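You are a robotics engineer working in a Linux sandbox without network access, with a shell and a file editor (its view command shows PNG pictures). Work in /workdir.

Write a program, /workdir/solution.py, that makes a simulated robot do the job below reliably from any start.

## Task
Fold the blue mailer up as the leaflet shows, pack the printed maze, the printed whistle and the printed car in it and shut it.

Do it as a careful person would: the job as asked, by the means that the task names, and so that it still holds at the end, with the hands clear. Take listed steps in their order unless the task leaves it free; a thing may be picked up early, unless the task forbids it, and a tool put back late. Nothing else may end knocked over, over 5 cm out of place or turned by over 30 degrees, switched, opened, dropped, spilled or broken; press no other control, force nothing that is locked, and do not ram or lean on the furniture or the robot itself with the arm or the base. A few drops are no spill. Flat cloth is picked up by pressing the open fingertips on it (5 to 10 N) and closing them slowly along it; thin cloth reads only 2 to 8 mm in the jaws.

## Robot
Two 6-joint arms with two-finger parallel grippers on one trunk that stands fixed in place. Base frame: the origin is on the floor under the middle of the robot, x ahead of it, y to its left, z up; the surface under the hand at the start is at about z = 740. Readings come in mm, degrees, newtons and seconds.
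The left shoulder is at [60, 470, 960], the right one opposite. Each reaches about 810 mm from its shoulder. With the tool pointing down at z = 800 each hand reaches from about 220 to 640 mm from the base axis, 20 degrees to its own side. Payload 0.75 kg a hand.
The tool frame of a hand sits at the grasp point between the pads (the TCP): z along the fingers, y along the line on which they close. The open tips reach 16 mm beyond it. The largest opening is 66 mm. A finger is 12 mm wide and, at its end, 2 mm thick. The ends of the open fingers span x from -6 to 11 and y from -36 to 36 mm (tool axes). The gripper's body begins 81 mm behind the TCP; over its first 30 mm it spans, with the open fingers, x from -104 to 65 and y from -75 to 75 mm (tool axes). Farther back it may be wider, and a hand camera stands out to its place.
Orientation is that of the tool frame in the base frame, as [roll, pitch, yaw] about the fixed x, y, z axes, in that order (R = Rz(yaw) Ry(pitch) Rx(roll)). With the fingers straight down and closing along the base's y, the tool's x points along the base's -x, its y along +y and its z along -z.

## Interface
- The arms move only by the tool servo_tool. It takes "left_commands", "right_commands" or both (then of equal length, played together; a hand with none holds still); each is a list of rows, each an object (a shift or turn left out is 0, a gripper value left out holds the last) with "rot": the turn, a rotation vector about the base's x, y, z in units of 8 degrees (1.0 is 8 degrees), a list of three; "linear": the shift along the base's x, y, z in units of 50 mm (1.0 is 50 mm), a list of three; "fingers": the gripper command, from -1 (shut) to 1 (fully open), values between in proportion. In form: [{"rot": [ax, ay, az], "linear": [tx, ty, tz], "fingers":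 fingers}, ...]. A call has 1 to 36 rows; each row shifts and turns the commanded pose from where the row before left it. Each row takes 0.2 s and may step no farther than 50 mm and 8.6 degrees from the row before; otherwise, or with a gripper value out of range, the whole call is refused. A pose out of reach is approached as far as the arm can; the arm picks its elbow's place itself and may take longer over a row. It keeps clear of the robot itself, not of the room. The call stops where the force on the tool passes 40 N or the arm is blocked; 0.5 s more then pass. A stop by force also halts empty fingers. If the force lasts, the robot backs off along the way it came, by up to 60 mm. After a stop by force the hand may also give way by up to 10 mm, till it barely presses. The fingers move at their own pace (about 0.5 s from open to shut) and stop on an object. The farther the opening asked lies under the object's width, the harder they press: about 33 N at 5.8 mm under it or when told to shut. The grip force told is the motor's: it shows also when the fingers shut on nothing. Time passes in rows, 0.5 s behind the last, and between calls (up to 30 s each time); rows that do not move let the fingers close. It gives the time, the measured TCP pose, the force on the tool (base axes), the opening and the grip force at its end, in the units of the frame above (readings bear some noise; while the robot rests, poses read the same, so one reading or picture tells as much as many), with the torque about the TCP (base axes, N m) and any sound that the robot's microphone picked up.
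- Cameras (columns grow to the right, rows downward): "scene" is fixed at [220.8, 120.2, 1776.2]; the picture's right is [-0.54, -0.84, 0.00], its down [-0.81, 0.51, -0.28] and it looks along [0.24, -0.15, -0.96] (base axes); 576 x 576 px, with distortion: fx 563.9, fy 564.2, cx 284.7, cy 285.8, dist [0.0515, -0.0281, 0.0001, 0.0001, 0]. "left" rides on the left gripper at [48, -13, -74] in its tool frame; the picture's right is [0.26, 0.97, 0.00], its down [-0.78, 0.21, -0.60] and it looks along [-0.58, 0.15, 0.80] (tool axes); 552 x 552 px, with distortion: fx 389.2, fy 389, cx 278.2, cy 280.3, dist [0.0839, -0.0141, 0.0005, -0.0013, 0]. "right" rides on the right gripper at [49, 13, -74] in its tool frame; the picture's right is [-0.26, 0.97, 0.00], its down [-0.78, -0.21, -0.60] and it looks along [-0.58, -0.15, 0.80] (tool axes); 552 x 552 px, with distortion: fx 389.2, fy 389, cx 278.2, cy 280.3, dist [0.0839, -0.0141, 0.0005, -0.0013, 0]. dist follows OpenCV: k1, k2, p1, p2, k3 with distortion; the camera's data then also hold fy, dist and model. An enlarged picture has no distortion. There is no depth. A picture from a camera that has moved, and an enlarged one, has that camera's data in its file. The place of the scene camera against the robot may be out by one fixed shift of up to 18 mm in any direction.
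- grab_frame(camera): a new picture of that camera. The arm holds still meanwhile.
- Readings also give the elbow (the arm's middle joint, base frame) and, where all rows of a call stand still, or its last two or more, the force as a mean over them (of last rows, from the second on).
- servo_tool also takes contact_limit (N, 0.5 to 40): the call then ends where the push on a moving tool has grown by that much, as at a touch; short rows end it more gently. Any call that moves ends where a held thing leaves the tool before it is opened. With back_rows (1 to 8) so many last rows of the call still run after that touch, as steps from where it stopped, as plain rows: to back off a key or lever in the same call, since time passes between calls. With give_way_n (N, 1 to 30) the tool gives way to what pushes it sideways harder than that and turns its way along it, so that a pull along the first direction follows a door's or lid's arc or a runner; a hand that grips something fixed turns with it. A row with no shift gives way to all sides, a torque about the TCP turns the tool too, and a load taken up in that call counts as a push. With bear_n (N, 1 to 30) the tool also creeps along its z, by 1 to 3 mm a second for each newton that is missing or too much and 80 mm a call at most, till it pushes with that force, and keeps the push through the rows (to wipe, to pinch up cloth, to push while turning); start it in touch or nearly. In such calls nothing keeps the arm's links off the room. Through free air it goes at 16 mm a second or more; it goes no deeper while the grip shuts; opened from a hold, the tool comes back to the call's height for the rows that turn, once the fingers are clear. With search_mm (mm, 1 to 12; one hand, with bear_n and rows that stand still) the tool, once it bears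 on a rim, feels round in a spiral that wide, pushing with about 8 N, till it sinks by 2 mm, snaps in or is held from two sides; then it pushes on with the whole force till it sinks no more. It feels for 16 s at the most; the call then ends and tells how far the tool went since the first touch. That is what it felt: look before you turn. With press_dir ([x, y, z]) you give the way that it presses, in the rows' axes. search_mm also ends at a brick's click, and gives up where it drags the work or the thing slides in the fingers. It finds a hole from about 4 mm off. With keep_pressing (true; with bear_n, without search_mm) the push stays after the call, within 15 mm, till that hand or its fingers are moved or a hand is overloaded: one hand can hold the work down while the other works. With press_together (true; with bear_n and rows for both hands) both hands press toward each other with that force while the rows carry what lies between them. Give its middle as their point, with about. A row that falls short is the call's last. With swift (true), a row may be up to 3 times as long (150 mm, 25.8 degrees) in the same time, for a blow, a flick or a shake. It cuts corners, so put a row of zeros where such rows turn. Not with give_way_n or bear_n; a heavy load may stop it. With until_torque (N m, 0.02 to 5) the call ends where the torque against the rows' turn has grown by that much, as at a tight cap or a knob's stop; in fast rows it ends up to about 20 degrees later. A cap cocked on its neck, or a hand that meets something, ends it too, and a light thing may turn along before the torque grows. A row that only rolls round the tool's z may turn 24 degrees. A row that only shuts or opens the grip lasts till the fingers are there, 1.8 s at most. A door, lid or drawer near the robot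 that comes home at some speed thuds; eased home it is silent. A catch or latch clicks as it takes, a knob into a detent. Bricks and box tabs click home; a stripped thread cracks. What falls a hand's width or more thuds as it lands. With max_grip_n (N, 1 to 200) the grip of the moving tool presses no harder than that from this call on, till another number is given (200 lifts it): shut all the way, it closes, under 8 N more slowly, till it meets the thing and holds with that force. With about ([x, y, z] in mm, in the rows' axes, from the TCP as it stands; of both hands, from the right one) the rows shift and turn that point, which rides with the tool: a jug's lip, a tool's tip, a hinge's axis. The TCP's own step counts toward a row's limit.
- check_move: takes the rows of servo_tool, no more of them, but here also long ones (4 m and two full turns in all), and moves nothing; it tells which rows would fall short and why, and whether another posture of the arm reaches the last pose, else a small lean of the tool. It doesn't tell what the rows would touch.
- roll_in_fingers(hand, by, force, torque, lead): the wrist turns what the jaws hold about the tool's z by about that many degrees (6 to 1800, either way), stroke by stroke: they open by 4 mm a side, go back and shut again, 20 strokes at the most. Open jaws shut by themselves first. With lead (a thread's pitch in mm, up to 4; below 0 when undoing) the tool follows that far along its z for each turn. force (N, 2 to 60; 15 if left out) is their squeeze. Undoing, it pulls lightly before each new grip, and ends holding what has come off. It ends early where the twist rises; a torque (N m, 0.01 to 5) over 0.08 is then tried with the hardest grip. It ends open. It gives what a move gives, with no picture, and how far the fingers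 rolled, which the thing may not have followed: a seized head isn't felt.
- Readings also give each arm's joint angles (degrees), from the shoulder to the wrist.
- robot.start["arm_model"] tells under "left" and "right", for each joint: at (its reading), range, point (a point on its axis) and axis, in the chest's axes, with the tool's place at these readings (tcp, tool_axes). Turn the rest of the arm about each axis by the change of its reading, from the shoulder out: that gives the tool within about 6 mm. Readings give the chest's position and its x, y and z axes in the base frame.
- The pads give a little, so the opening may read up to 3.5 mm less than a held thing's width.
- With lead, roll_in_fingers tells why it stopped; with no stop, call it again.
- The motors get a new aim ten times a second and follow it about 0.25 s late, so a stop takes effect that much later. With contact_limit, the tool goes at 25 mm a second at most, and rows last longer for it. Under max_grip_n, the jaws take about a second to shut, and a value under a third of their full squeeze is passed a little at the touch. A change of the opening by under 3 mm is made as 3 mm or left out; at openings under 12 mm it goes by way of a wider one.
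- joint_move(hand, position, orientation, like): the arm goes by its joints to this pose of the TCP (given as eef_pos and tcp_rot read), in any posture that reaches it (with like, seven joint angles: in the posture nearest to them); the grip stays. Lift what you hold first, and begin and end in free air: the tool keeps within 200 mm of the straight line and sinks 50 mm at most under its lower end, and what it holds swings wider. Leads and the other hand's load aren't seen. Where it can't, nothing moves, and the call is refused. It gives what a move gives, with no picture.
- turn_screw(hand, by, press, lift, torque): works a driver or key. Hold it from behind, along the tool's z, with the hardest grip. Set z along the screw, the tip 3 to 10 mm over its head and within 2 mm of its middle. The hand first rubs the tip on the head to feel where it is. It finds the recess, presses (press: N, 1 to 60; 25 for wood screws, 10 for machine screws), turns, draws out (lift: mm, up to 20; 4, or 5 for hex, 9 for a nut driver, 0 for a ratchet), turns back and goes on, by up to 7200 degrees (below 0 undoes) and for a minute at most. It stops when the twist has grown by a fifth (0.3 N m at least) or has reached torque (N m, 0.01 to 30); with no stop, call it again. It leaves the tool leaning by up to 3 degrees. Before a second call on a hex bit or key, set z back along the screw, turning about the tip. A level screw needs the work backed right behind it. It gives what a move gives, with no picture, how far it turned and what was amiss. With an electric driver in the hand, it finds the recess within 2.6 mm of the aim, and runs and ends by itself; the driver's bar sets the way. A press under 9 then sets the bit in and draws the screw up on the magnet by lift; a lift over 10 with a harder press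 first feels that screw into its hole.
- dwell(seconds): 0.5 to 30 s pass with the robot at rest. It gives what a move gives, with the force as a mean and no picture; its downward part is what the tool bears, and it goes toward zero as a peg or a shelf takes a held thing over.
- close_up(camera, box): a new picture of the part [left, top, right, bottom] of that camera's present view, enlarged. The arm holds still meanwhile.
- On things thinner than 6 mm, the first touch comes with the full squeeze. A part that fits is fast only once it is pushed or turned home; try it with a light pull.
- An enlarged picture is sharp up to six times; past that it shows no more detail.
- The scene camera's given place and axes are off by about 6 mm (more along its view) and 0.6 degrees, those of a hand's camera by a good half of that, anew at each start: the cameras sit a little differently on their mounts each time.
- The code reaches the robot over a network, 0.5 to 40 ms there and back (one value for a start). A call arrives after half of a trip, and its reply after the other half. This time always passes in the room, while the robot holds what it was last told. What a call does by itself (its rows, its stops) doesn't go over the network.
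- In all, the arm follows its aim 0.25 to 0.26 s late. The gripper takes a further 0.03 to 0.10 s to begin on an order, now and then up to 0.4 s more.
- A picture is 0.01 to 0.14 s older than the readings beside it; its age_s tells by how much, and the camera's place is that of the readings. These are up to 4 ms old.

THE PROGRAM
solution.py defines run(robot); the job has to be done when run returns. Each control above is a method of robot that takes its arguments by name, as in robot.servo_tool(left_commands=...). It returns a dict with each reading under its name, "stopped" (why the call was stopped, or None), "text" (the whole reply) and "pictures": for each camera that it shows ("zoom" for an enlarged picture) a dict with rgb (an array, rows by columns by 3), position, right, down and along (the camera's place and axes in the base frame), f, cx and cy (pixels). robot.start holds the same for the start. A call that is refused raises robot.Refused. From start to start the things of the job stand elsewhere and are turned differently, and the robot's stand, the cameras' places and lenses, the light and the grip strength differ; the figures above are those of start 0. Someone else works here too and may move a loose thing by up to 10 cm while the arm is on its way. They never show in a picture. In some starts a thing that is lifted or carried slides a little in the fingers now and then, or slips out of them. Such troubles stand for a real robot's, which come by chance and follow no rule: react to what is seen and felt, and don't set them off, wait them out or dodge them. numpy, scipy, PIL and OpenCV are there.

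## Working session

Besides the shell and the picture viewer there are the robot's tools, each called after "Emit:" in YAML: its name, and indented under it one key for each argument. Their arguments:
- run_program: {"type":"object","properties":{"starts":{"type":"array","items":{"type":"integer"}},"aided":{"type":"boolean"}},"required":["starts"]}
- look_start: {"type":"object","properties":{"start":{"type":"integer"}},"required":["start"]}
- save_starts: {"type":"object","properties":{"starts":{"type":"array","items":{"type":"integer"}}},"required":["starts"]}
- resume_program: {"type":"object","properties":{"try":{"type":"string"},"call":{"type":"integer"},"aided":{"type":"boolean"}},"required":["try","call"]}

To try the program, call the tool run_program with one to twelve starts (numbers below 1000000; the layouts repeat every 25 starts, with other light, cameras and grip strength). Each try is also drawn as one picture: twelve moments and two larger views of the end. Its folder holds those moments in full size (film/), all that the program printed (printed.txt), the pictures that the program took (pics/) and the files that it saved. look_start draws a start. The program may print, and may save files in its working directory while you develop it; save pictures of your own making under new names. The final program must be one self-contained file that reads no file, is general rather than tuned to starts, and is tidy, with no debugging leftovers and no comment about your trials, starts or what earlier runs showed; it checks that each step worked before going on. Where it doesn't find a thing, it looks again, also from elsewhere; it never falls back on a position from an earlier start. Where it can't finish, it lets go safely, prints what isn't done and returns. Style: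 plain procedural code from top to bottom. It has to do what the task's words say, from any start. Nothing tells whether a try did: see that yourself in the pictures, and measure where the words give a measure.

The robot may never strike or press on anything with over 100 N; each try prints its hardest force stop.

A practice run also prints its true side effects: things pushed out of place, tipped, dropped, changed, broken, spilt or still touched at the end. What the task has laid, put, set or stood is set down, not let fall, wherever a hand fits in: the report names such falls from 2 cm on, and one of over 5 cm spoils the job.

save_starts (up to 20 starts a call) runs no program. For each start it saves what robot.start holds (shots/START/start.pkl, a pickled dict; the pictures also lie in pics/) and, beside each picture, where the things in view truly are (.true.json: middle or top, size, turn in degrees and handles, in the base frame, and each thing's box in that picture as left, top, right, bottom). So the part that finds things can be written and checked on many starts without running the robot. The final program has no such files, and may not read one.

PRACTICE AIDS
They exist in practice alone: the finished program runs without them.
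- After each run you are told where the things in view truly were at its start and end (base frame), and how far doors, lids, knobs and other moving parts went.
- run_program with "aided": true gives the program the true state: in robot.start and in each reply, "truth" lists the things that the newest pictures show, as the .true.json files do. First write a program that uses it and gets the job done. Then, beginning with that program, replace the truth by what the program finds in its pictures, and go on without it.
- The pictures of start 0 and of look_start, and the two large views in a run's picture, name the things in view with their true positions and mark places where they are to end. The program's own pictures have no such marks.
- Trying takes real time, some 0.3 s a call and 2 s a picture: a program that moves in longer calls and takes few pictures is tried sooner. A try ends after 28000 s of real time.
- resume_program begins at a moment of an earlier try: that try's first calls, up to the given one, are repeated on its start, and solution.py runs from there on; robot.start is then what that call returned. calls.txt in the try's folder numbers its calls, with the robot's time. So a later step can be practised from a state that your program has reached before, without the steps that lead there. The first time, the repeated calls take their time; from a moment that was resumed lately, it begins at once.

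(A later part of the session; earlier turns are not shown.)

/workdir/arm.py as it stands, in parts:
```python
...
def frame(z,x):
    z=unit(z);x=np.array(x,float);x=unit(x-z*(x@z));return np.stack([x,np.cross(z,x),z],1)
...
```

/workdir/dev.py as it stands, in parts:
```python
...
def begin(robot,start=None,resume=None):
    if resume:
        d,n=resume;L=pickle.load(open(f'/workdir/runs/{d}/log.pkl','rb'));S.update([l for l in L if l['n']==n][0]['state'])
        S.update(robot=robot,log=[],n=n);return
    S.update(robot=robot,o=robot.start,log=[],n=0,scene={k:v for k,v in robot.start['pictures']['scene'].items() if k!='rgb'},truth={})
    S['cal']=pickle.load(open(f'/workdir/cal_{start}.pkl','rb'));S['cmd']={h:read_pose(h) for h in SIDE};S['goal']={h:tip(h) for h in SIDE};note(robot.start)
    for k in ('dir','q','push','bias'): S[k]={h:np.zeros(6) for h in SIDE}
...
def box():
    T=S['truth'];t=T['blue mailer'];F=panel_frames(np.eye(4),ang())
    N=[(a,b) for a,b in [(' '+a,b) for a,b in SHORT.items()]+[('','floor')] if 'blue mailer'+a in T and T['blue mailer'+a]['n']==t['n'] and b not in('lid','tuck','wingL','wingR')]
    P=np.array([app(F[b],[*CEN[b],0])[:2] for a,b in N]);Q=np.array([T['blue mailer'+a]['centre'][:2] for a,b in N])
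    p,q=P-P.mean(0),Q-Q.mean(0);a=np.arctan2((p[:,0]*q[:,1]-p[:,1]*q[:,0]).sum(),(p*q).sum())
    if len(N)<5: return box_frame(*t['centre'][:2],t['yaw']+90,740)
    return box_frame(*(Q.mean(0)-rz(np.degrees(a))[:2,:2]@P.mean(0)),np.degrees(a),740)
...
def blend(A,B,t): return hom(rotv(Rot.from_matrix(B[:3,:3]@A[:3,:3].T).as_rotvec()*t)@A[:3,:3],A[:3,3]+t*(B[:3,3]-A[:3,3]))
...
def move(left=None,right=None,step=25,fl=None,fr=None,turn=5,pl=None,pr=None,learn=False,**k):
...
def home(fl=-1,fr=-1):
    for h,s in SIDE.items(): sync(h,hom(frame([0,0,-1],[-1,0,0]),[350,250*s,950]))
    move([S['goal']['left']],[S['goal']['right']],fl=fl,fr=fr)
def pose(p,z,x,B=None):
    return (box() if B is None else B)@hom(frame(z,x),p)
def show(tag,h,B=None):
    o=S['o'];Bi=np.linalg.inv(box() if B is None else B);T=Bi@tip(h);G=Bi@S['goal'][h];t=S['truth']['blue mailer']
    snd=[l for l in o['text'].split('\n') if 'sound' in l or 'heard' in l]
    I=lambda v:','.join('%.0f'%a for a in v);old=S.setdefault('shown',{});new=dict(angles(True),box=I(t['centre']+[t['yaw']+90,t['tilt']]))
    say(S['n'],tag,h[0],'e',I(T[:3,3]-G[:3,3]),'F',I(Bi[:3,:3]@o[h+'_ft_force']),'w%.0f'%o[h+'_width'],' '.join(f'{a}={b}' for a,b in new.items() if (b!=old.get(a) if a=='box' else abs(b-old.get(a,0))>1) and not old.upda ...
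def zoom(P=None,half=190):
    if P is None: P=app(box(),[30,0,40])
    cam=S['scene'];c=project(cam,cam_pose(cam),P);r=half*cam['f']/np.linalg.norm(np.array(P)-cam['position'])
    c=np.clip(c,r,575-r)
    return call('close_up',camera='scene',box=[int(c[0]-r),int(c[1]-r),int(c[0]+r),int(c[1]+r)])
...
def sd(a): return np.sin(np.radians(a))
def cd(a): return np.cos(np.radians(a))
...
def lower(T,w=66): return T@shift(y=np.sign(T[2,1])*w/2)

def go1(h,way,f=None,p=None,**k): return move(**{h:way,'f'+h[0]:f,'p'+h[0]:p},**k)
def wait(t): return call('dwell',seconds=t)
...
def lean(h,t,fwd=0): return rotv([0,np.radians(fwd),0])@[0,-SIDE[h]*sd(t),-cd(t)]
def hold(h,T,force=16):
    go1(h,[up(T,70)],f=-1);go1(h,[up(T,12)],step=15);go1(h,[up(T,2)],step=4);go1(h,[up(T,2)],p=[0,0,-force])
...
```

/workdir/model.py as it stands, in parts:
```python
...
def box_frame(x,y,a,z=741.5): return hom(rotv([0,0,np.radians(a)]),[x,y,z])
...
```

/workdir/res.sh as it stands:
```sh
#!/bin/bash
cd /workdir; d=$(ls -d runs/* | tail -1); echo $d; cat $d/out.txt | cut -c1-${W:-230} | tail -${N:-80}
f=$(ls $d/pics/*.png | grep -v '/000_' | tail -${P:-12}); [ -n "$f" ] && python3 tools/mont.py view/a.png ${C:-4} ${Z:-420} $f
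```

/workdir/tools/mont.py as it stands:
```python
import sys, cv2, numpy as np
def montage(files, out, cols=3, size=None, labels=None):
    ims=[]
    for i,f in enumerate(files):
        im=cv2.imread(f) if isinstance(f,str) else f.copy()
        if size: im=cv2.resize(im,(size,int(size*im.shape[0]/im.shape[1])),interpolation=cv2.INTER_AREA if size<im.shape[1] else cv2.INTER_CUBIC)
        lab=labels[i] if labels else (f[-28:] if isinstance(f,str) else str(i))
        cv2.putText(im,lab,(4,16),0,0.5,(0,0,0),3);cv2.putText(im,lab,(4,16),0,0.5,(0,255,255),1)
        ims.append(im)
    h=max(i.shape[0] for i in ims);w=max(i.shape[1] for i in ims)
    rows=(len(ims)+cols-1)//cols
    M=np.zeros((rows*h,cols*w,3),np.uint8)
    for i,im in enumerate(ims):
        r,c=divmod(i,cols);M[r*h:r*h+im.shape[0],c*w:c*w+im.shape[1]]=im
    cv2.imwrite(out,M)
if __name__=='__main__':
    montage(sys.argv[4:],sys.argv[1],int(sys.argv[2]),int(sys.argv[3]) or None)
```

```bash
cd /workdir && ./res.sh 2>/dev/null
```

```text
runs/022_start3
15 8 down [ 189.3 -146.3    0.7] F [-1.5 -2.1 10.3] [-0.0, -0.0, 0.0]
15 8 in [ 191.8 -136.4    1. ] F [-11.5  -8.9   3.4] [-0.0, -0.0, -0.0]
15 8 up [ 192.3 -136.     2.5] F [ 3.5 -2.4 -5.9] [-0.0, -0.0, 1.3]
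15 8 up [ 192.1 -135.8    7.8] F [ 0.3 -3.8 -7.4] [0.9, -0.0, 4.6]
15 8 up [ 191.7 -135.1   13.3] F [ 0.2 -4.8 -6.6] [1.9, 0.4, 7.1]
15 8 up [ 189.6 -126.6   22.9] F [-0.8 -0.4 -5.4] [-0.0, -0.0, 0.3]
15 8 up [ 189.8 -122.5   33.6] F [-0.9 -1.5 -5.9] [-0.0, -0.0, 0.3]
15 8 off [ 189.2 -159.1   33. ] F [12.3  5.7 -3.9] [-0.0, -0.0, 0.3]
5 8 down [ 188.4 -145.7    0.2] F [-3.8 -2.8  8. ] [-0.0, -0.0, 0.3]
5 8 in [ 191.3 -137.3    0.3] F [-10.6 -10.1   3.4] [-0.0, -0.0, -0.0]
5 8 up [ 191.9 -136.6    3.1] F [ 3.3 -2.5 -6.7] [0.0, -0.0, 2.5]
5 8 up [ 191.8 -136.7    7.3] F [-1.  -3.1 -5.5] [0.9, 0.0, 4.5]
5 8 up [ 192.  -135.7   13.1] F [ 1.  -3.5 -5.3] [2.0, 0.3, 7.5]
5 8 up [ 189.6 -127.6   22.6] F [-1.1 -2.2 -4.9] [0.0, -0.0, 0.2]
5 8 up [ 189.5 -122.4   31.7] F [ 0.  -0.9 -6.6] [0.0, -0.0, 0.2]
5 8 off [ 189.1 -159.8   33.6] F [11.3  6.8 -3.6] [0.0, -0.0, 0.2]
5 12 down [ 188.9 -145.     0.3] F [-2.7 -2.1  7.6] [0.0, -0.0, 0.2]
5 12 in [ 193.4 -135.5    1.4] F [ -9.6 -10.6   2.1] [-0.0, -0.0, 0.3]
5 12 up [ 194.7 -134.1    4.5] F [ 7.4 -0.6 -4.5] [0.0, -0.0, 3.1]
5 12 up [ 194.9 -133.6    8.3] F [ 5.3 -2.1 -5.7] [0.8, 0.0, 5.2]
5 12 up [ 190.4 -125.9   15.1] F [ 0.1  0.4 -5.1] [-0.0, 0.0, 0.6]
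5 12 up [ 189.9 -123.2   22.9] F [-0.9 -1.4 -6.5] [-0.0, 0.0, 0.6]
5 12 up [ 189.8 -119.    33.1] F [ 1.5  0.2 -4.6] [-0.0, 0.0, 0.6]
5 12 off [ 188.6 -159.7   32.9] F [12.2  6.3 -3.9] [-0.0, 0.0, 0.6]
25 8 down [ 188.6 -146.3    1.3] F [-6.7 -5.5 12. ] [-0.0, 0.0, 0.6]
25 8 in [ 190.4 -136.3    1.6] F [-10.3  -8.2   4.7] [-0.0, -0.0, -0.0]
25 8 up [ 190.7 -135.8    2.9] F [-0.2 -5.  -5.1] [-0.0, -0.0, 1.2]
25 8 up [ 190.6 -135.5    7.4] F [-0.4 -3.1 -5.9] [0.5, -0.0, 4.4]
25 8 up [ 189.6 -129.2   14.5] F [-1.6 -1.  -5.2] [-0.0, 0.0, 0.4]
25 8 up [ 189.6 -127.4   22.1] F [-1.1 -1.6 -6.6] [-0.0, 0.0, 0.4]
25 8 up [ 189.8 -123.6   33.4] F [-0.5 -0.1 -6.3] [-0.0, 0.0, 0.4]
25 8 off [ 185.7 -159.7   33.5] F [11.8  4.4 -4.7] [-0.0, 0.0, 0.4]
15 4 down [ 188.  -146.2    0.8] F [-3.4 -3.3 11.4] [-0.0, 0.0, 0.4]
15 4 in [ 189.5 -138.3    0.7] F [-13.2  -8.7   4. ] [-0.0, -0.0, -0.0]
15 4 up [ 189.7 -138.     2.3] F [ 0.  -1.6 -5. ] [-0.0, -0.0, 1.0]
15 4 up [ 189.7 -137.8    7.1] F [-1.2 -3.1 -6.9] [0.8, -0.0, 3.7]
15 4 up [ 189.1 -133.7   14.7] F [ 0.4  0.  -5.7] [-0.0, 0.0, 0.8]
15 4 up [ 188.  -131.2   21.9] F [-1.2 -0.5 -5.4] [-0.0, 0.0, 0.8]
15 4 up [ 188.2 -127.3   31.8] F [-0.8 -2.  -5.1] [-0.0, 0.0, 0.8]
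15 4 off [ 188.3 -160.    33.5] F [11.7  5.8 -2.6] [-0.0, 0.0, 0.8]
```

```bash
cd /workdir; ls; ls exp tools runs; cat dev.py
```

```text
__pycache__
arm.py
cal_3.pkl
cal_6.pkl
dev.py
exp
head.py
kin.py
lib0.py
mk.sh
model.py
pics
res.sh
runs
shots
solution.py
start0
tools
view
exp:
e1.py
e10.py
e11.py
e12.py
e2.py
e3.py
e4.py
e5.py
e6.py
e7.py
e8.py
e9.py
s1.py

runs:
003_start0
004_start0
005_start0
006_start3
006_start6
007_start3
008_start3
009_start3
010_start3
011_start3
012_start3
013_start3
014_start3
015_start3
016_start3
017_start3
018_start3
019_start3
020_start3
021_start3
022_start3

tools:
cal.py
cal2.py
cal3.py
cen.py
geo.py
lay.py
mont.py
rd.py
rect.py
toolview.py
trk.py
trk2.py
trk3.py
trk4.py
trk5.py
import sys,pickle,json,os
import numpy as np
from arm import *
np.set_printoptions(precision=1,suppress=True,linewidth=220)
S={};OUT=[None]
class Abort(Exception): pass
def say(*a):
    if OUT[0] is None: OUT[0]=open('out.txt','w')
    print(*a,file=OUT[0],flush=True)
def read_pose(h):
    o=S['o'];return hom(Rot.from_euler('xyz',o[h+'_tcp_rot'],degrees=True).as_matrix(),o[h+'_eef_pos'])
def joints(h): return ik(h,read_pose(h),np.array(S['o'][h+'_joint angles'])[[0,1,3,4,5,6]])
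TIPT=hom(np.eye(3),[0,0,TIP])
def tip(h): return fk(h,joints(h)+S['cal'][h][:6])@TIPT
def begin(robot,start=None,resume=None):
    if resume:
        d,n=resume;L=pickle.load(open(f'/workdir/runs/{d}/log.pkl','rb'));S.update([l for l in L if l['n']==n][0]['state'])
        S.update(robot=robot,log=[],n=n);return
    S.update(robot=robot,o=robot.start,log=[],n=0,scene={k:v for k,v in robot.start['pictures']['scene'].items() if k!='rgb'},truth={})
    S['cal']=pickle.load(open(f'/workdir/cal_{start}.pkl','rb'));S['cmd']={h:read_pose(h) for h in SIDE};S['goal']={h:tip(h) for h in SIDE};note(robot.start)
    for k in ('dir','q','push','bias'): S[k]={h:np.zeros(6) for h in SIDE}
def note(o):
    for t in o.get('truth',[]): S['truth'][t['name']]=dict(t,n=S['n'])
def snap():
    import copy
    return copy.deepcopy({k:({a:b for a,b in v.items() if a not in('pictures','truth')} if k=='o' else v) for k,v in S.items() if k not in('robot','log')})
def call(name,after=None,**k):
    o=getattr(S['robot'],name)(**k);S['n']+=1;note(o)
    if 'left_eef_pos' in o: S['o']=o
    if after: after(o)
    S['log'].append(dict(n=S['n'],name=name,k=k,read={a:b for a,b in S['o'].items() if a not in('pictures','truth')},state=snap()))
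    return o
def save(): pickle.dump(S['log'],open('log.pkl','wb'))
CEN={'front':(-91.5,0),'back':(91.5,0),'lid':(181.4,0),'tuck':(267.6,0),'floor':(0,0)}
for n,s in (('L',1),('R',-1)):
    for a,c in (('outer',(0,126)),('top',(0,161.8)),('inner',(0,197)),('earF',(-90.2,116.2)),('earB',(90.2,116.2)),('wing',(182,106.3))): CEN[a+n]=(c[0],c[1]*s)
def box():
    T=S['truth'];t=T['blue mailer'];F=panel_frames(np.eye(4),ang())
    N=[(a,b) for a,b in [(' '+a,b) for a,b in SHORT.items()]+[('','floor')] if 'blue mailer'+a in T and T['blue mailer'+a]['n']==t['n'] and b not in('lid','tuck','wingL','wingR')]
    P=np.array([app(F[b],[*CEN[b],0])[:2] for a,b in N]);Q=np.array([T['blue mailer'+a]['centre'][:2] for a,b in N])
    p,q=P-P.mean(0),Q-Q.mean(0);a=np.arctan2((p[:,0]*q[:,1]-p[:,1]*q[:,0]).sum(),(p*q).sum())
    if len(N)<5: return box_frame(*t['centre'][:2],t['yaw']+90,740)
    return box_frame(*(Q.mean(0)-rz(np.degrees(a))[:2,:2]@P.mean(0)),np.degrees(a),740)
SHORT={'front wall':'front','back wall':'back','lid':'lid','tuck flap':'tuck'}
for n,s in (('left','L'),('right','R')):
    for a,b in (('outer wall','outer'),('wall top','top'),('inner wall','inner'),('front ear','earF'),('back ear','earB'),('lid wing','wing')): SHORT[n+' '+a]=b+s
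def angles(fresh=False): return {b:int(S['truth']['blue mailer '+a]['now']) for a,b in SHORT.items() if 'blue mailer '+a in S['truth'] and (not fresh or S['truth']['blue mailer '+a]['n']==S['n'])}
def blend(A,B,t): return hom(rotv(Rot.from_matrix(B[:3,:3]@A[:3,:3].T).as_rotvec()*t)@A[:3,:3],A[:3,3]+t*(B[:3,3]-A[:3,3]))
def gap(A,B): return np.linalg.norm(A[:3,3]-B[:3,3]),np.degrees(Rot.from_matrix(B[:3,:3]@A[:3,:3].T).magnitude())
def dense(A,way,step,turn=6):
    out=[]
    for B in way:
        d,a=gap(A,B);n=max(1,int(np.ceil(max(d/step,a/turn)-1e-6)));out+=[blend(A,B,(i+1)/n) for i in range(n)];A=B
    return out
def sync(h,T):
    q=ik(h,T@np.linalg.inv(TIPT),joints(h))-S['cal'][h][:6];N=fk(h,q)
    def after(o):
        S['cmd'][h]=N;S['goal'][h]=tip(h);S['dir'][h]=np.zeros(6);S['q'][h]=joints(h)+S['cal'][h][:6];S['push'][h]=np.zeros(3)
    return call('joint_move',after,hand=h,position=N[:3,3].tolist(),orientation=Rot.from_matrix(N[:3,:3]).as_euler('xyz',degrees=True).tolist(),like=np.insert(q,2,0).tolist())
def move(left=None,right=None,step=25,fl=None,fr=None,turn=5,pl=None,pr=None,learn=False,**k):
    W={h:dense(S['goal'][h],w,step,turn) for h,w in (('left',left),('right',right)) if w is not None};F={'left':fl,'right':fr};PU={'left':pl,'right':pr}
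    n=max(len(w) for w in W.values())
    for h in W: W[h]+=[W[h][-1]]*(n-len(W[h]))
    for i in range(0,n,36):
        R={};C={}
        for h in W:
            q0=S['q'][h];c=S['cmd'][h];R[h+'_commands']=[];d=S['dir'][h].copy()
            for m,T in enumerate(W[h][i:i+36]):
                q=ik(h,T@np.linalg.inv(TIPT),q0)
                if gap(fk(h,q)@TIPT,T)[0]>1 or (q<LIMITS[:,0]).any() or (q>LIMITS[:,1]).any(): say('UNREACHABLE',h,T[:3,3],q)
                d=np.clip(d+(q-q0)/0.08,-1,1);q0=q
                f=np.zeros(3) if PU[h] is None else np.array(PU[h](T) if callable(PU[h]) else PU[h],float)
                N=fk(h,q-S['cal'][h][:6]+PLAY*d+SAG*gravity(h,q)+S['bias'][h]+jacobian(h,q)[0]@f/KP)
                dd,aa=gap(c,N)
                if dd>49 or aa>8.4: N=blend(c,N,min(49/(dd+1e-9),8.4/(aa+1e-9)))
                r=dict(linear=((N[:3,3]-c[:3,3])/50).tolist(),rot=(np.degrees(Rot.from_matrix(N[:3,:3]@c[:3,:3].T).as_rotvec())/8).tolist())
                if F[h] is not None: r['fingers']=float(F[h](i+m,n) if callable(F[h]) else F[h])
                R[h+'_commands'].append(r);c=N
            C[h]=(c,T,d,q0,f)
        def after(o):
            for h in W:
                S['cmd'][h],S['goal'][h],S['dir'][h],S['q'][h],S['push'][h]=C[h]
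                if o['stopped']: S['cmd'][h],S['goal'][h],S['q'][h]=read_pose(h),tip(h),joints(h)+S['cal'][h][:6]
                elif learn: S['bias'][h]=S['bias'][h]+0.7*(S['q'][h]-joints(h)-S['cal'][h][:6])
        o=call('servo_tool',after,**R,**k)
        if o['stopped']:
            say('STOP',o['stopped'])
            if 'contact_limit' not in k: raise Abort()
            break
    return o
def home(fl=-1,fr=-1):
    for h,s in SIDE.items(): sync(h,hom(frame([0,0,-1],[-1,0,0]),[350,250*s,950]))
    move([S['goal']['left']],[S['goal']['right']],fl=fl,fr=fr)
def pose(p,z,x,B=None):
    return (box() if B is None else B)@hom(frame(z,x),p)
def show(tag,h,B=None):
    o=S['o'];Bi=np.linalg.inv(box() if B is None else B);T=Bi@tip(h);G=Bi@S['goal'][h];t=S['truth']['blue mailer']
    snd=[l for l in o['text'].split('\n') if 'sound' in l or 'heard' in l]
    I=lambda v:','.join('%.0f'%a for a in v);old=S.setdefault('shown',{});new=dict(angles(True),box=I(t['centre']+[t['yaw']+90,t['tilt']]))
    say(S['n'],tag,h[0],'e',I(T[:3,3]-G[:3,3]),'F',I(Bi[:3,:3]@o[h+'_ft_force']),'w%.0f'%o[h+'_width'],' '.join(f'{a}={b}' for a,b in new.items() if (b!=old.get(a) if a=='box' else abs(b-old.get(a,0))>1) and not old.update({a:b})),*snd)
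def zoom(P=None,half=190):
    if P is None: P=app(box(),[30,0,40])
    cam=S['scene'];c=project(cam,cam_pose(cam),P);r=half*cam['f']/np.linalg.norm(np.array(P)-cam['position'])
    c=np.clip(c,r,575-r)
    return call('close_up',camera='scene',box=[int(c[0]-r),int(c[1]-r),int(c[0]+r),int(c[1]+r)])
def look(h): return call('grab_frame',camera=h)
def sd(a): return np.sin(np.radians(a))
def cd(a): return np.cos(np.radians(a))
def ang(): return {b:S['truth']['blue mailer '+a]['now'] for a,b in SHORT.items() if 'blue mailer '+a in S['truth']}
def pan(name,a,B=None):
    return panel_frames((box() if B is None else B)@hom(np.eye(3),[0,0,1.5]),a)[name]
def shift(x=0,y=0,z=0): return hom(np.eye(3),[x,y,z])
def lower(T,w=66): return T@shift(y=np.sign(T[2,1])*w/2)

def go1(h,way,f=None,p=None,**k): return move(**{h:way,'f'+h[0]:f,'p'+h[0]:p},**k)
def wait(t): return call('dwell',seconds=t)
def up(T,d): return shift(z=d)@T
def back(T,d): return T@shift(z=-d)
def other(h): return 'left' if h=='right' else 'right'
def lean(h,t,fwd=0): return rotv([0,np.radians(fwd),0])@[0,-SIDE[h]*sd(t),-cd(t)]
def hold(h,T,force=16):
    go1(h,[up(T,70)],f=-1);go1(h,[up(T,12)],step=15);go1(h,[up(T,2)],step=4);go1(h,[up(T,2)],p=[0,0,-force])
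def unhold(h,d=70):
    go1(h,[up(S['goal'][h],10)],step=5);go1(h,[up(S['goal'][h],d)])
```

```bash
cd /workdir; cat model.py; cat arm.py; cat head.py mk.sh res.sh; cat exp/s1.py exp/e12.py
```

```text
import numpy as np, cv2
from scipy.spatial.transform import Rotation as Rot
from scipy.optimize import least_squares
from scipy.ndimage import map_coordinates
def mirror(poly,su,sv):
    p=np.array(poly,float)*[su,sv];return p if su*sv>0 else p[::-1]
def sym(half):
    return np.array(list(half)+[(u,-v) for u,v in half[::-1]],float)
def ccw(p):
    p=np.array(p,float);q=np.roll(p,-1,0)
    return p if (p[:,0]*q[:,1]-p[:,1]*q[:,0]).sum()>0 else p[::-1]
EAR=[(62.2,89.8),(62.2,141.5),(66,145.5),(106.5,145.5),(120.5,120.5),(122.8,89.8)]
WING=[(126.7,82.2),(128.5,90),(139,109),(149,120),(166,132),(176,138.7),(213.5,138.7),(233,82.2)]
PANELS={'floor':(None,(0,0),(1,0),ccw(sym([(-59,93.2),(59,93.2)]))),
 'front':('floor',(-59,0),(0,1),ccw(sym([(-59,89.8),(-124,89.8),(-124,11),(-116.2,7.8),(-113,1)]))),
 'back':('floor',(59,0),(0,-1),ccw(sym([(59,89.8),(124,89.8)]))),
 'lid':('back',(124,0),(0,-1),ccw(sym([(124,82.2),(238.6,82.2)]))),
 'tuck':('lid',(238.6,0),(0,-1),ccw(sym([(238.6,78),(277,78),(288,75),(296,67),(299,56)])))}
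for n,s in (('L',1),('R',-1)):
    PANELS['outer'+n]=('floor',(0,93.2*s),(s,0),ccw(mirror([(-60.6,93.2),(60.6,93.2),(60.6,158.4),(-60.6,158.4)],1,s)))
    PANELS['top'+n]=('outer'+n,(0,158.4*s),(s,0),ccw(mirror([(-56.6,158.4),(56.6,158.4),(56.6,164.9),(-56.6,164.9)],1,s)))
    PANELS['inner'+n]=('top'+n,(0,164.9*s),(s,0),ccw(mirror([(-56.5,164.9),(56.5,164.9),(53.5,229.3),(-53.5,229.3)],1,s)))
    PANELS['earF'+n]=('front',(0,89.8*s),(s,0),ccw(mirror(EAR,-1,s)))
    PANELS['earB'+n]=('back',(0,89.8*s),(s,0),ccw(mirror(EAR,1,s)))
    PANELS['wing'+n]=('lid',(0,82.2*s),(s,0),ccw(mirror(WING,1,s)))
def rotv(v): return Rot.from_rotvec(v).as_matrix()
def hom(R,p):
    T=np.eye(4);T[:3,:3]=R;T[:3,3]=p;return T
def app(T,P): return np.asarray(P,float)@T[:3,:3].T+T[:3,3]
def box_frame(x,y,a,z=741.5): return hom(rotv([0,0,np.radians(a)]),[x,y,z])
def panel_frames(B,ang):
    T={}
    for n,(par,p,ax,poly) in PANELS.items():
        if par is None: T[n]=B;continue
        R=rotv(np.array([ax[0],ax[1],0.])*np.radians(ang.get(n,0)));p=np.array([p[0],p[1],0.])
        T[n]=T[par]@hom(R,p-R@p)
    return T
def inside(poly,P):
    a=poly[None];b=np.roll(poly,-1,0)[None];x=P[:,None,0];y=P[:,None,1]
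    c=(a[...,1]>y)!=(b[...,1]>y)
    xi=a[...,0]+(y-a[...,1])*(b[...,0]-a[...,0])/(b[...,1]-a[...,1]+1e-12)
    return (c&(x<xi)).sum(1)%2==1
def flat_outline(step=4):
    P=[];N=[]
    for n,(_,_,_,poly) in PANELS.items():
        for a,b in zip(poly,np.roll(poly,-1,0)):
            L=np.linalg.norm(b-a);t=(b-a)/L;k=int(L/step)
            for s in (np.arange(k)+.5)/max(k,1):
                P.append(a+s*(b-a));N.append([t[1],-t[0]])
    P=np.array(P);N=np.array(N);ok=np.ones(len(P),bool)
    for n,(_,_,_,poly) in PANELS.items():
        for d in (1,4,8): ok&=~inside(poly,P+d*N)
    ok&=~((abs(P[:,1])>228)&(abs(abs(P[:,0])-32)<14))
    return np.c_[P[ok],np.full(ok.sum(),1.5)],np.c_[N[ok],np.zeros(ok.sum())]
def cam_pose(cam): return hom(np.stack([cam['right'],cam['down'],cam['along']],1),cam['position'])
def project(cam,T,P):
    d=(np.asarray(P,float)-T[:3,3])@T[:3,:3];z=np.maximum(d[...,2],1);x=d[...,0]/z;y=d[...,1]/z
    if 'dist' in cam:
        k1,k2,p1,p2,k3=cam['dist'];r=np.minimum(x*x+y*y,2);g=1+k1*r+k2*r*r+k3*r**3
        x,y=x*g+2*p1*x*y+p2*(r+2*x*x),y*g+p1*(r+2*y*y)+2*p2*x*y
    return np.stack([cam['f']*x+cam['cx'],cam.get('fy',cam['f'])*y+cam['cy']],-1)
def blueness(rgb):
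    im=cv2.GaussianBlur(rgb.astype(np.float32),(0,0),0.8);return (im[...,2]-im[...,0])/(im[...,2]+im[...,0]+20)
def sample(m,q): return map_coordinates(m,[q[...,1],q[...,0]],order=1,cval=0)
def find_edges(bl,q,n,reach):
    s=np.arange(-reach-8,reach+8.01,0.5);v=sample(bl,q[:,None]+s[None,:,None]*n[:,None])
    thr=0.08
    cross=(v[:,:-1]>thr)&(v[:,1:]<=thr)
    ins=np.roll(v,6,1)[:,:-1]>0.13
    out=np.min([np.roll(v,-k,1)[:,:-1] for k in (6,10,14)],0)<-0.14
    good=cross&ins&out&(abs(s[:-1])<=reach)
    i=np.argmin(np.where(good,abs(s[:-1]),1e9),1);r=np.arange(len(q))
    off=s[i]+0.5*(v[r,i]-thr)/(v[r,i]-v[r,i+1]+1e-9)
    return good[r,i],off
def nudge(T,x): return T@hom(rotv(np.radians(x[3:6])),x[:3])
def fit_camera(cam,T,B,reaches=(45,30,15,8,4,3)):
    P,N=flat_outline();P=app(B,P);N=N@B[:3,:3].T;bl=blueness(cam['rgb']);x=np.zeros(6)
    for reach in reaches:
        C=nudge(T,x);q=project(cam,C,P);t=project(cam,C,P+np.cross(N,[0,0,1]))-q;n=np.c_[t[:,1],-t[:,0]];n/=np.linalg.norm(n,axis=1)[:,None]+1e-9
        n*=np.sign(((project(cam,C,P+N)-q)*n).sum(1))[:,None]
        ok,off=find_edges(bl,q,n,reach);ok&=((P-C[:3,3])@C[:3,2]>30)
        m=q[ok]+off[ok,None]*n[ok]
        f=lambda x:np.r_[((project(cam,nudge(T,x),P[ok])-m)*n[ok]).sum(1),x[:3]/20,x[3:]/6]
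        r=least_squares(f,x,loss='cauchy',f_scale=max(reach/5,0.7));x=r.x
    return nudge(T,x),dict(P=P[ok],m=m,n=n[ok],res=r.fun[:-6],cov=np.linalg.inv(r.jac.T@r.jac))
def draw(cam,C,B,ang={},col=(0,255,255),im=None,z=1.5):
    if im is None: im=cam['rgb'][...,::-1].copy()
    for n,T in panel_frames(B,ang).items():
        poly=PANELS[n][3];d=np.concatenate([np.linspace(a,b,8) for a,b in zip(poly,np.roll(poly,-1,0))])
        W=app(T,np.c_[d,np.full(len(d),z)]);ok=(W-C[:3,3])@C[:3,2]>20;q=np.clip(project(cam,C,W),-3000,3000)
        for i in range(len(q)-1):
            if ok[i] and ok[i+1]: cv2.line(im,tuple((q[i]*8).astype(int)),tuple((q[i+1]*8).astype(int)),col,1,cv2.LINE_AA,3)
    return im
import numpy as np
from model import *
SIDE={'left':1,'right':-1}
UPPER,BEND,FORE,HAND,TIP=305.94,11.31,300.0,200.0,16.0
LIMITS=np.array([[-175,175],[-104,70],[2,178],[-175,175],[-105,126],[-175,175]],float)
def ry(a):
    c,s=np.cos(np.radians(a)),np.sin(np.radians(a));return np.array([[c,0,s],[0,1,0],[-s,0,c]])
def rz(a):
    c,s=np.cos(np.radians(a)),np.sin(np.radians(a));return np.array([[c,-s,0],[s,c,0],[0,0,1]])
def unit(v):
    v=np.array(v,float);return v/np.linalg.norm(v)
def frame(z,x):
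    z=unit(z);x=np.array(x,float);x=unit(x-z*(x@z));return np.stack([x,np.cross(z,x),z],1)
def fk(h,q,links=False):
    s=SIDE[h];A=rz(-s*q[0]);sh=np.array([60,470.*s,960])
    el=sh+(A@ry(q[1]+BEND))[:,2]*UPPER;F=A@ry(q[1]+q[2]);wr=el+F[:,2]*FORE
    R=F@rz(-s*q[3])@ry(q[4])@rz(-s*q[5]);T=hom(R,wr+R[:,2]*HAND)
    return (T,el,wr) if links else T
def ik(h,T,near):
    s=SIDE[h];w=T[:3,3]-T[:3,2]*HAND-[60,470.*s,960];r=np.hypot(w[0],w[1]);d=np.hypot(r,w[2])
    az=np.degrees(np.arctan2(w[1],w[0]));d=min(d,UPPER+FORE-0.5)
    a=np.degrees(np.arccos((UPPER**2+d*d-FORE**2)/(2*UPPER*d)));b=np.degrees(np.arccos((FORE**2+d*d-UPPER**2)/(2*FORE*d)))
    e=np.degrees(np.arctan2(r,w[2]));q2=e-a-BEND;q3=e+b-q2
    M=(rz(az)@ry(q2+q3)).T@T[:3,:3];out=[]
    for k in (1,-1):
        q5=k*np.degrees(np.arccos(np.clip(M[2,2],-1,1)));q4=np.degrees(np.arctan2(k*M[1,2],k*M[0,2]));q6=np.degrees(np.arctan2(k*M[2,1],-k*M[2,0]))
        out.append(np.array([-s*az,q2,q3,-s*q4,q5,-s*q6]))
    return min(out,key=lambda q:abs(q-near).sum())
def jacobian(h,q,along=TIP):
    s=SIDE[h];T,el,wr=fk(h,q,True);A=rz(-s*q[0]);F=A@ry(q[1]+q[2]);sh=np.array([60,470.*s,960])
    axes=np.array([[0,0,-s],A[:,1],A[:,1],-s*F[:,2],(F@rz(-s*q[3]))[:,1],-s*T[:3,2]])
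    return np.cross(axes,T[:3,3]+along*T[:3,2]-np.array([sh,sh,el,wr,wr,wr]))/1000,axes
def gravity(h,q):
    T,el,wr=fk(h,q,True);J,axes=jacobian(h,q,-90);sh=np.array([60,470.*SIDE[h],960])
    g=J[:,2].copy();g[1]+=np.cross(axes[1],el+wr/2+sh/2-2*sh)[2]/1000;g[2]+=np.cross(axes[2],(wr-el)/2)[2]/1000
    return 8.83*g
PLAY=np.array([.17,1.13,.55,.2,.3,.2]);SAG=np.array([0,.18,.08,.55,0,0]);KP=np.array([1.9,4.2,4.0,.6,1.3,.3])
import sys;sys.path.insert(0,'/workdir')
from dev import *
def run(robot):
    try: go(robot)
    except Abort: zoom()
    finally: save()
#!/bin/bash
cat "$@" > /workdir/solution.py
#!/bin/bash
cd /workdir; d=$(ls -d runs/* | tail -1); echo $d; cat $d/out.txt | cut -c1-${W:-230} | tail -${N:-80}
f=$(ls $d/pics/*.png | grep -v '/000_' | tail -${P:-12}); [ -n "$f" ] && python3 tools/mont.py view/a.png ${C:-4} ${Z:-420} $f
def drag(goal,pts):
    B=box();G=box_frame(*goal,740)
    P=lambda B,h,z:hom(frame(lean(h,18),[-1,0,0]),app(B,[*pts[h],z]))
    move(*[[P(B,h,70)] for h in SIDE],fl=-1,fr=-1);move(*[[P(B,h,12)] for h in SIDE],step=15);move(*[[P(B,h,2)] for h in SIDE],step=4)
    f=[0,0,-6];move(*[[P(B,h,2)] for h in SIDE],pl=f,pr=f);show('press','left');show('press','right')
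    move(*[[P(blend(B,G,t),h,2) for t in np.linspace(0,1,9)[1:]] for h in SIDE],pl=f,pr=f,step=8);show('drag','left');show('drag','right')
    move(*[[P(G,h,10),P(G,h,70)] for h in SIDE],step=12);show('up','right')
def back1():
    B=box();h='right'
    hold('left',pose([-25,45,0],lean('left',28),[0,-1,0],B),18);show('hold','left')
    P=lambda v,z,t=15:lower(pose([190,v,z],lean(h,t),[-1,0,0],B))
    go1(h,[P(-147,60)],f=1);go1(h,[P(-146,8)],step=12);go1(h,[P(-146,1.5)],step=3);go1(h,[P(-131,.5)],step=2);show('in',h)
    for z0,z1 in ((0,12),(12,24),(24,38)):
        go1(h,[P(-131+a*a/100,a) for a in np.linspace(z0,z1,5)[1:]],step=4);show('up',h)
    zoom(app(B,[150,-80,0]),150);wait(5);show('waited',h)
    go1(h,[P(-160,40)],step=8);show('off',h)
def go(robot):
    begin(robot,3);home()
    drag((305,-100,0),dict(left=(90,115),right=(90,-115)))
    back1();zoom()
def go(robot):
    begin(robot,resume=('021_start3',13));h='right';B=box();R=B[:3,:3]
    for t,dl in ((15,8),(5,8),(5,12),(25,8),(15,4)):
        B=box()
        P=lambda v,z:lower(pose([190,v,z],lean(h,t),[-1,0,0],B))
        def rep(tag):
            T=tip('right');p=(np.linalg.inv(B)@T@shift(y=-33*np.sign(T[2,1])))[:3,3];A=ang()
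            say(t,dl,tag,p,'F',R.T@S['o']['right_ft_force'],[A[k] for k in('back','lid','wingR')]);return p
        go1(h,[P(-147,40)],f=1);go1(h,[P(-146,8)],step=12);go1(h,[P(-146,-3)],step=3);z0=rep('down')[2]-0.5
        go1(h,[P(-146,z0),P(-138.7+dl,z0)],step=2);rep('in');z1=z0
        for z in (5,10,16,24,34):
            go1(h,[P(-138.7+dl+a*a/130,a) for a in np.linspace(z1,z,4)[1:]],step=4);rep('up');z1=z
        go1(h,[P(-160,35)],step=10);rep('off')
```

View /workdir/start0/pics/000_scene.png

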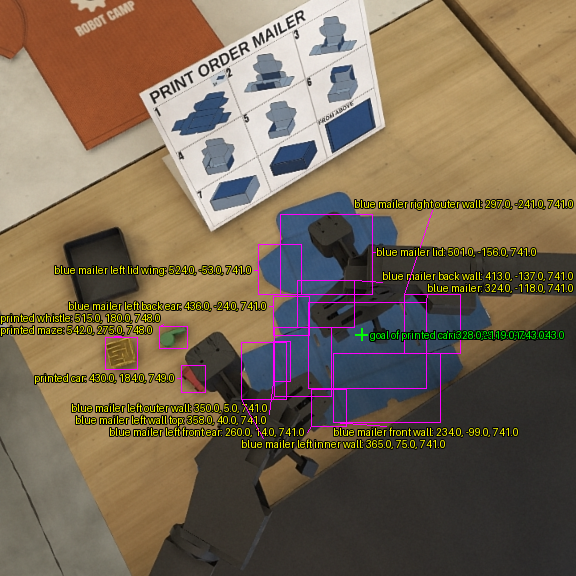

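```bash
cd /workdir; cat > exp/s2.py <<'E'
Z=np.array([0,0,1.])
def drag(goal,pts):
    B=box();G=box_frame(*goal,740)
    P=lambda B,h,z:hom(frame(lean(h,18),[-1,0,0]),app(B,[*pts[h],z]))
    move(*[[P(B,h,70)] for h in SIDE],fl=-1,fr=-1);move(*[[P(B,h,12)] for h in SIDE],step=15);move(*[[P(B,h,2)] for h in SIDE],step=4)
    f=[0,0,-6];move(*[[P(B,h,2)] for h in SIDE],pl=f,pr=f)
    move(*[[P(blend(B,G,t),h,2) for t in np.linspace(0,1,9)[1:]] for h in SIDE],pl=f,pr=f,step=8);show('drag','right')
    move(*[[P(G,h,10),P(G,h,70)] for h in SIDE],step=12)
def pry(h,root,d,L,top,N=7,x=(-1,0,0),t=15,dwell=5,rep=True):
    B=box();d=np.array([*d,0.]);root=np.array([*root,0.]);R=B[:3,:3]
    e=lambda a:d*cd(a)+Z*sd(a)
    P=lambda r,a=0,z=.5:lower(pose(root+r*e(a)+Z*z,-d*sd(t)-Z*cd(t),x,B))
    go1(h,[P(L+8,0,60)],f=1);go1(h,[P(L+7,0,8)],step=12);go1(h,[P(L+7,0,1)],step=3);go1(h,[P(L-2)],step=2)
    go1(h,[P(L-2)],p=R@(-d*N/2));go1(h,[P(L-2)],p=R@(-d*N));show('in',h)
    A=np.linspace(0,top,4)
    for a0,a1 in zip(A,A[1:]):
        go1(h,[P(L-2,a) for a in np.linspace(a0,a1,5)[1:]],step=4,p=R@(-e((a0+a1)/2)*N));show('up',h)
    wait(dwell);show('waited',h)
    go1(h,[P(L,top)],step=8);go1(h,[P(L+18,top)],step=8);show('off',h)
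E
cat > exp/e13.py <<'E'
def go(robot):
    begin(robot,3);home()
    drag((305,-100,0),dict(left=(90,115),right=(90,-115)))
    hold('left',pose([190,55,0],lean('left',25,-15),[0,-1,0]),18);show('hold','left')
    pry('right',(192,-82.2),(0,-1),56.5,36);zoom(app(box(),[150,-80,0]),150)
E
./mk.sh head.py exp/s2.py exp/e13.py
```

```text
(no output)
```

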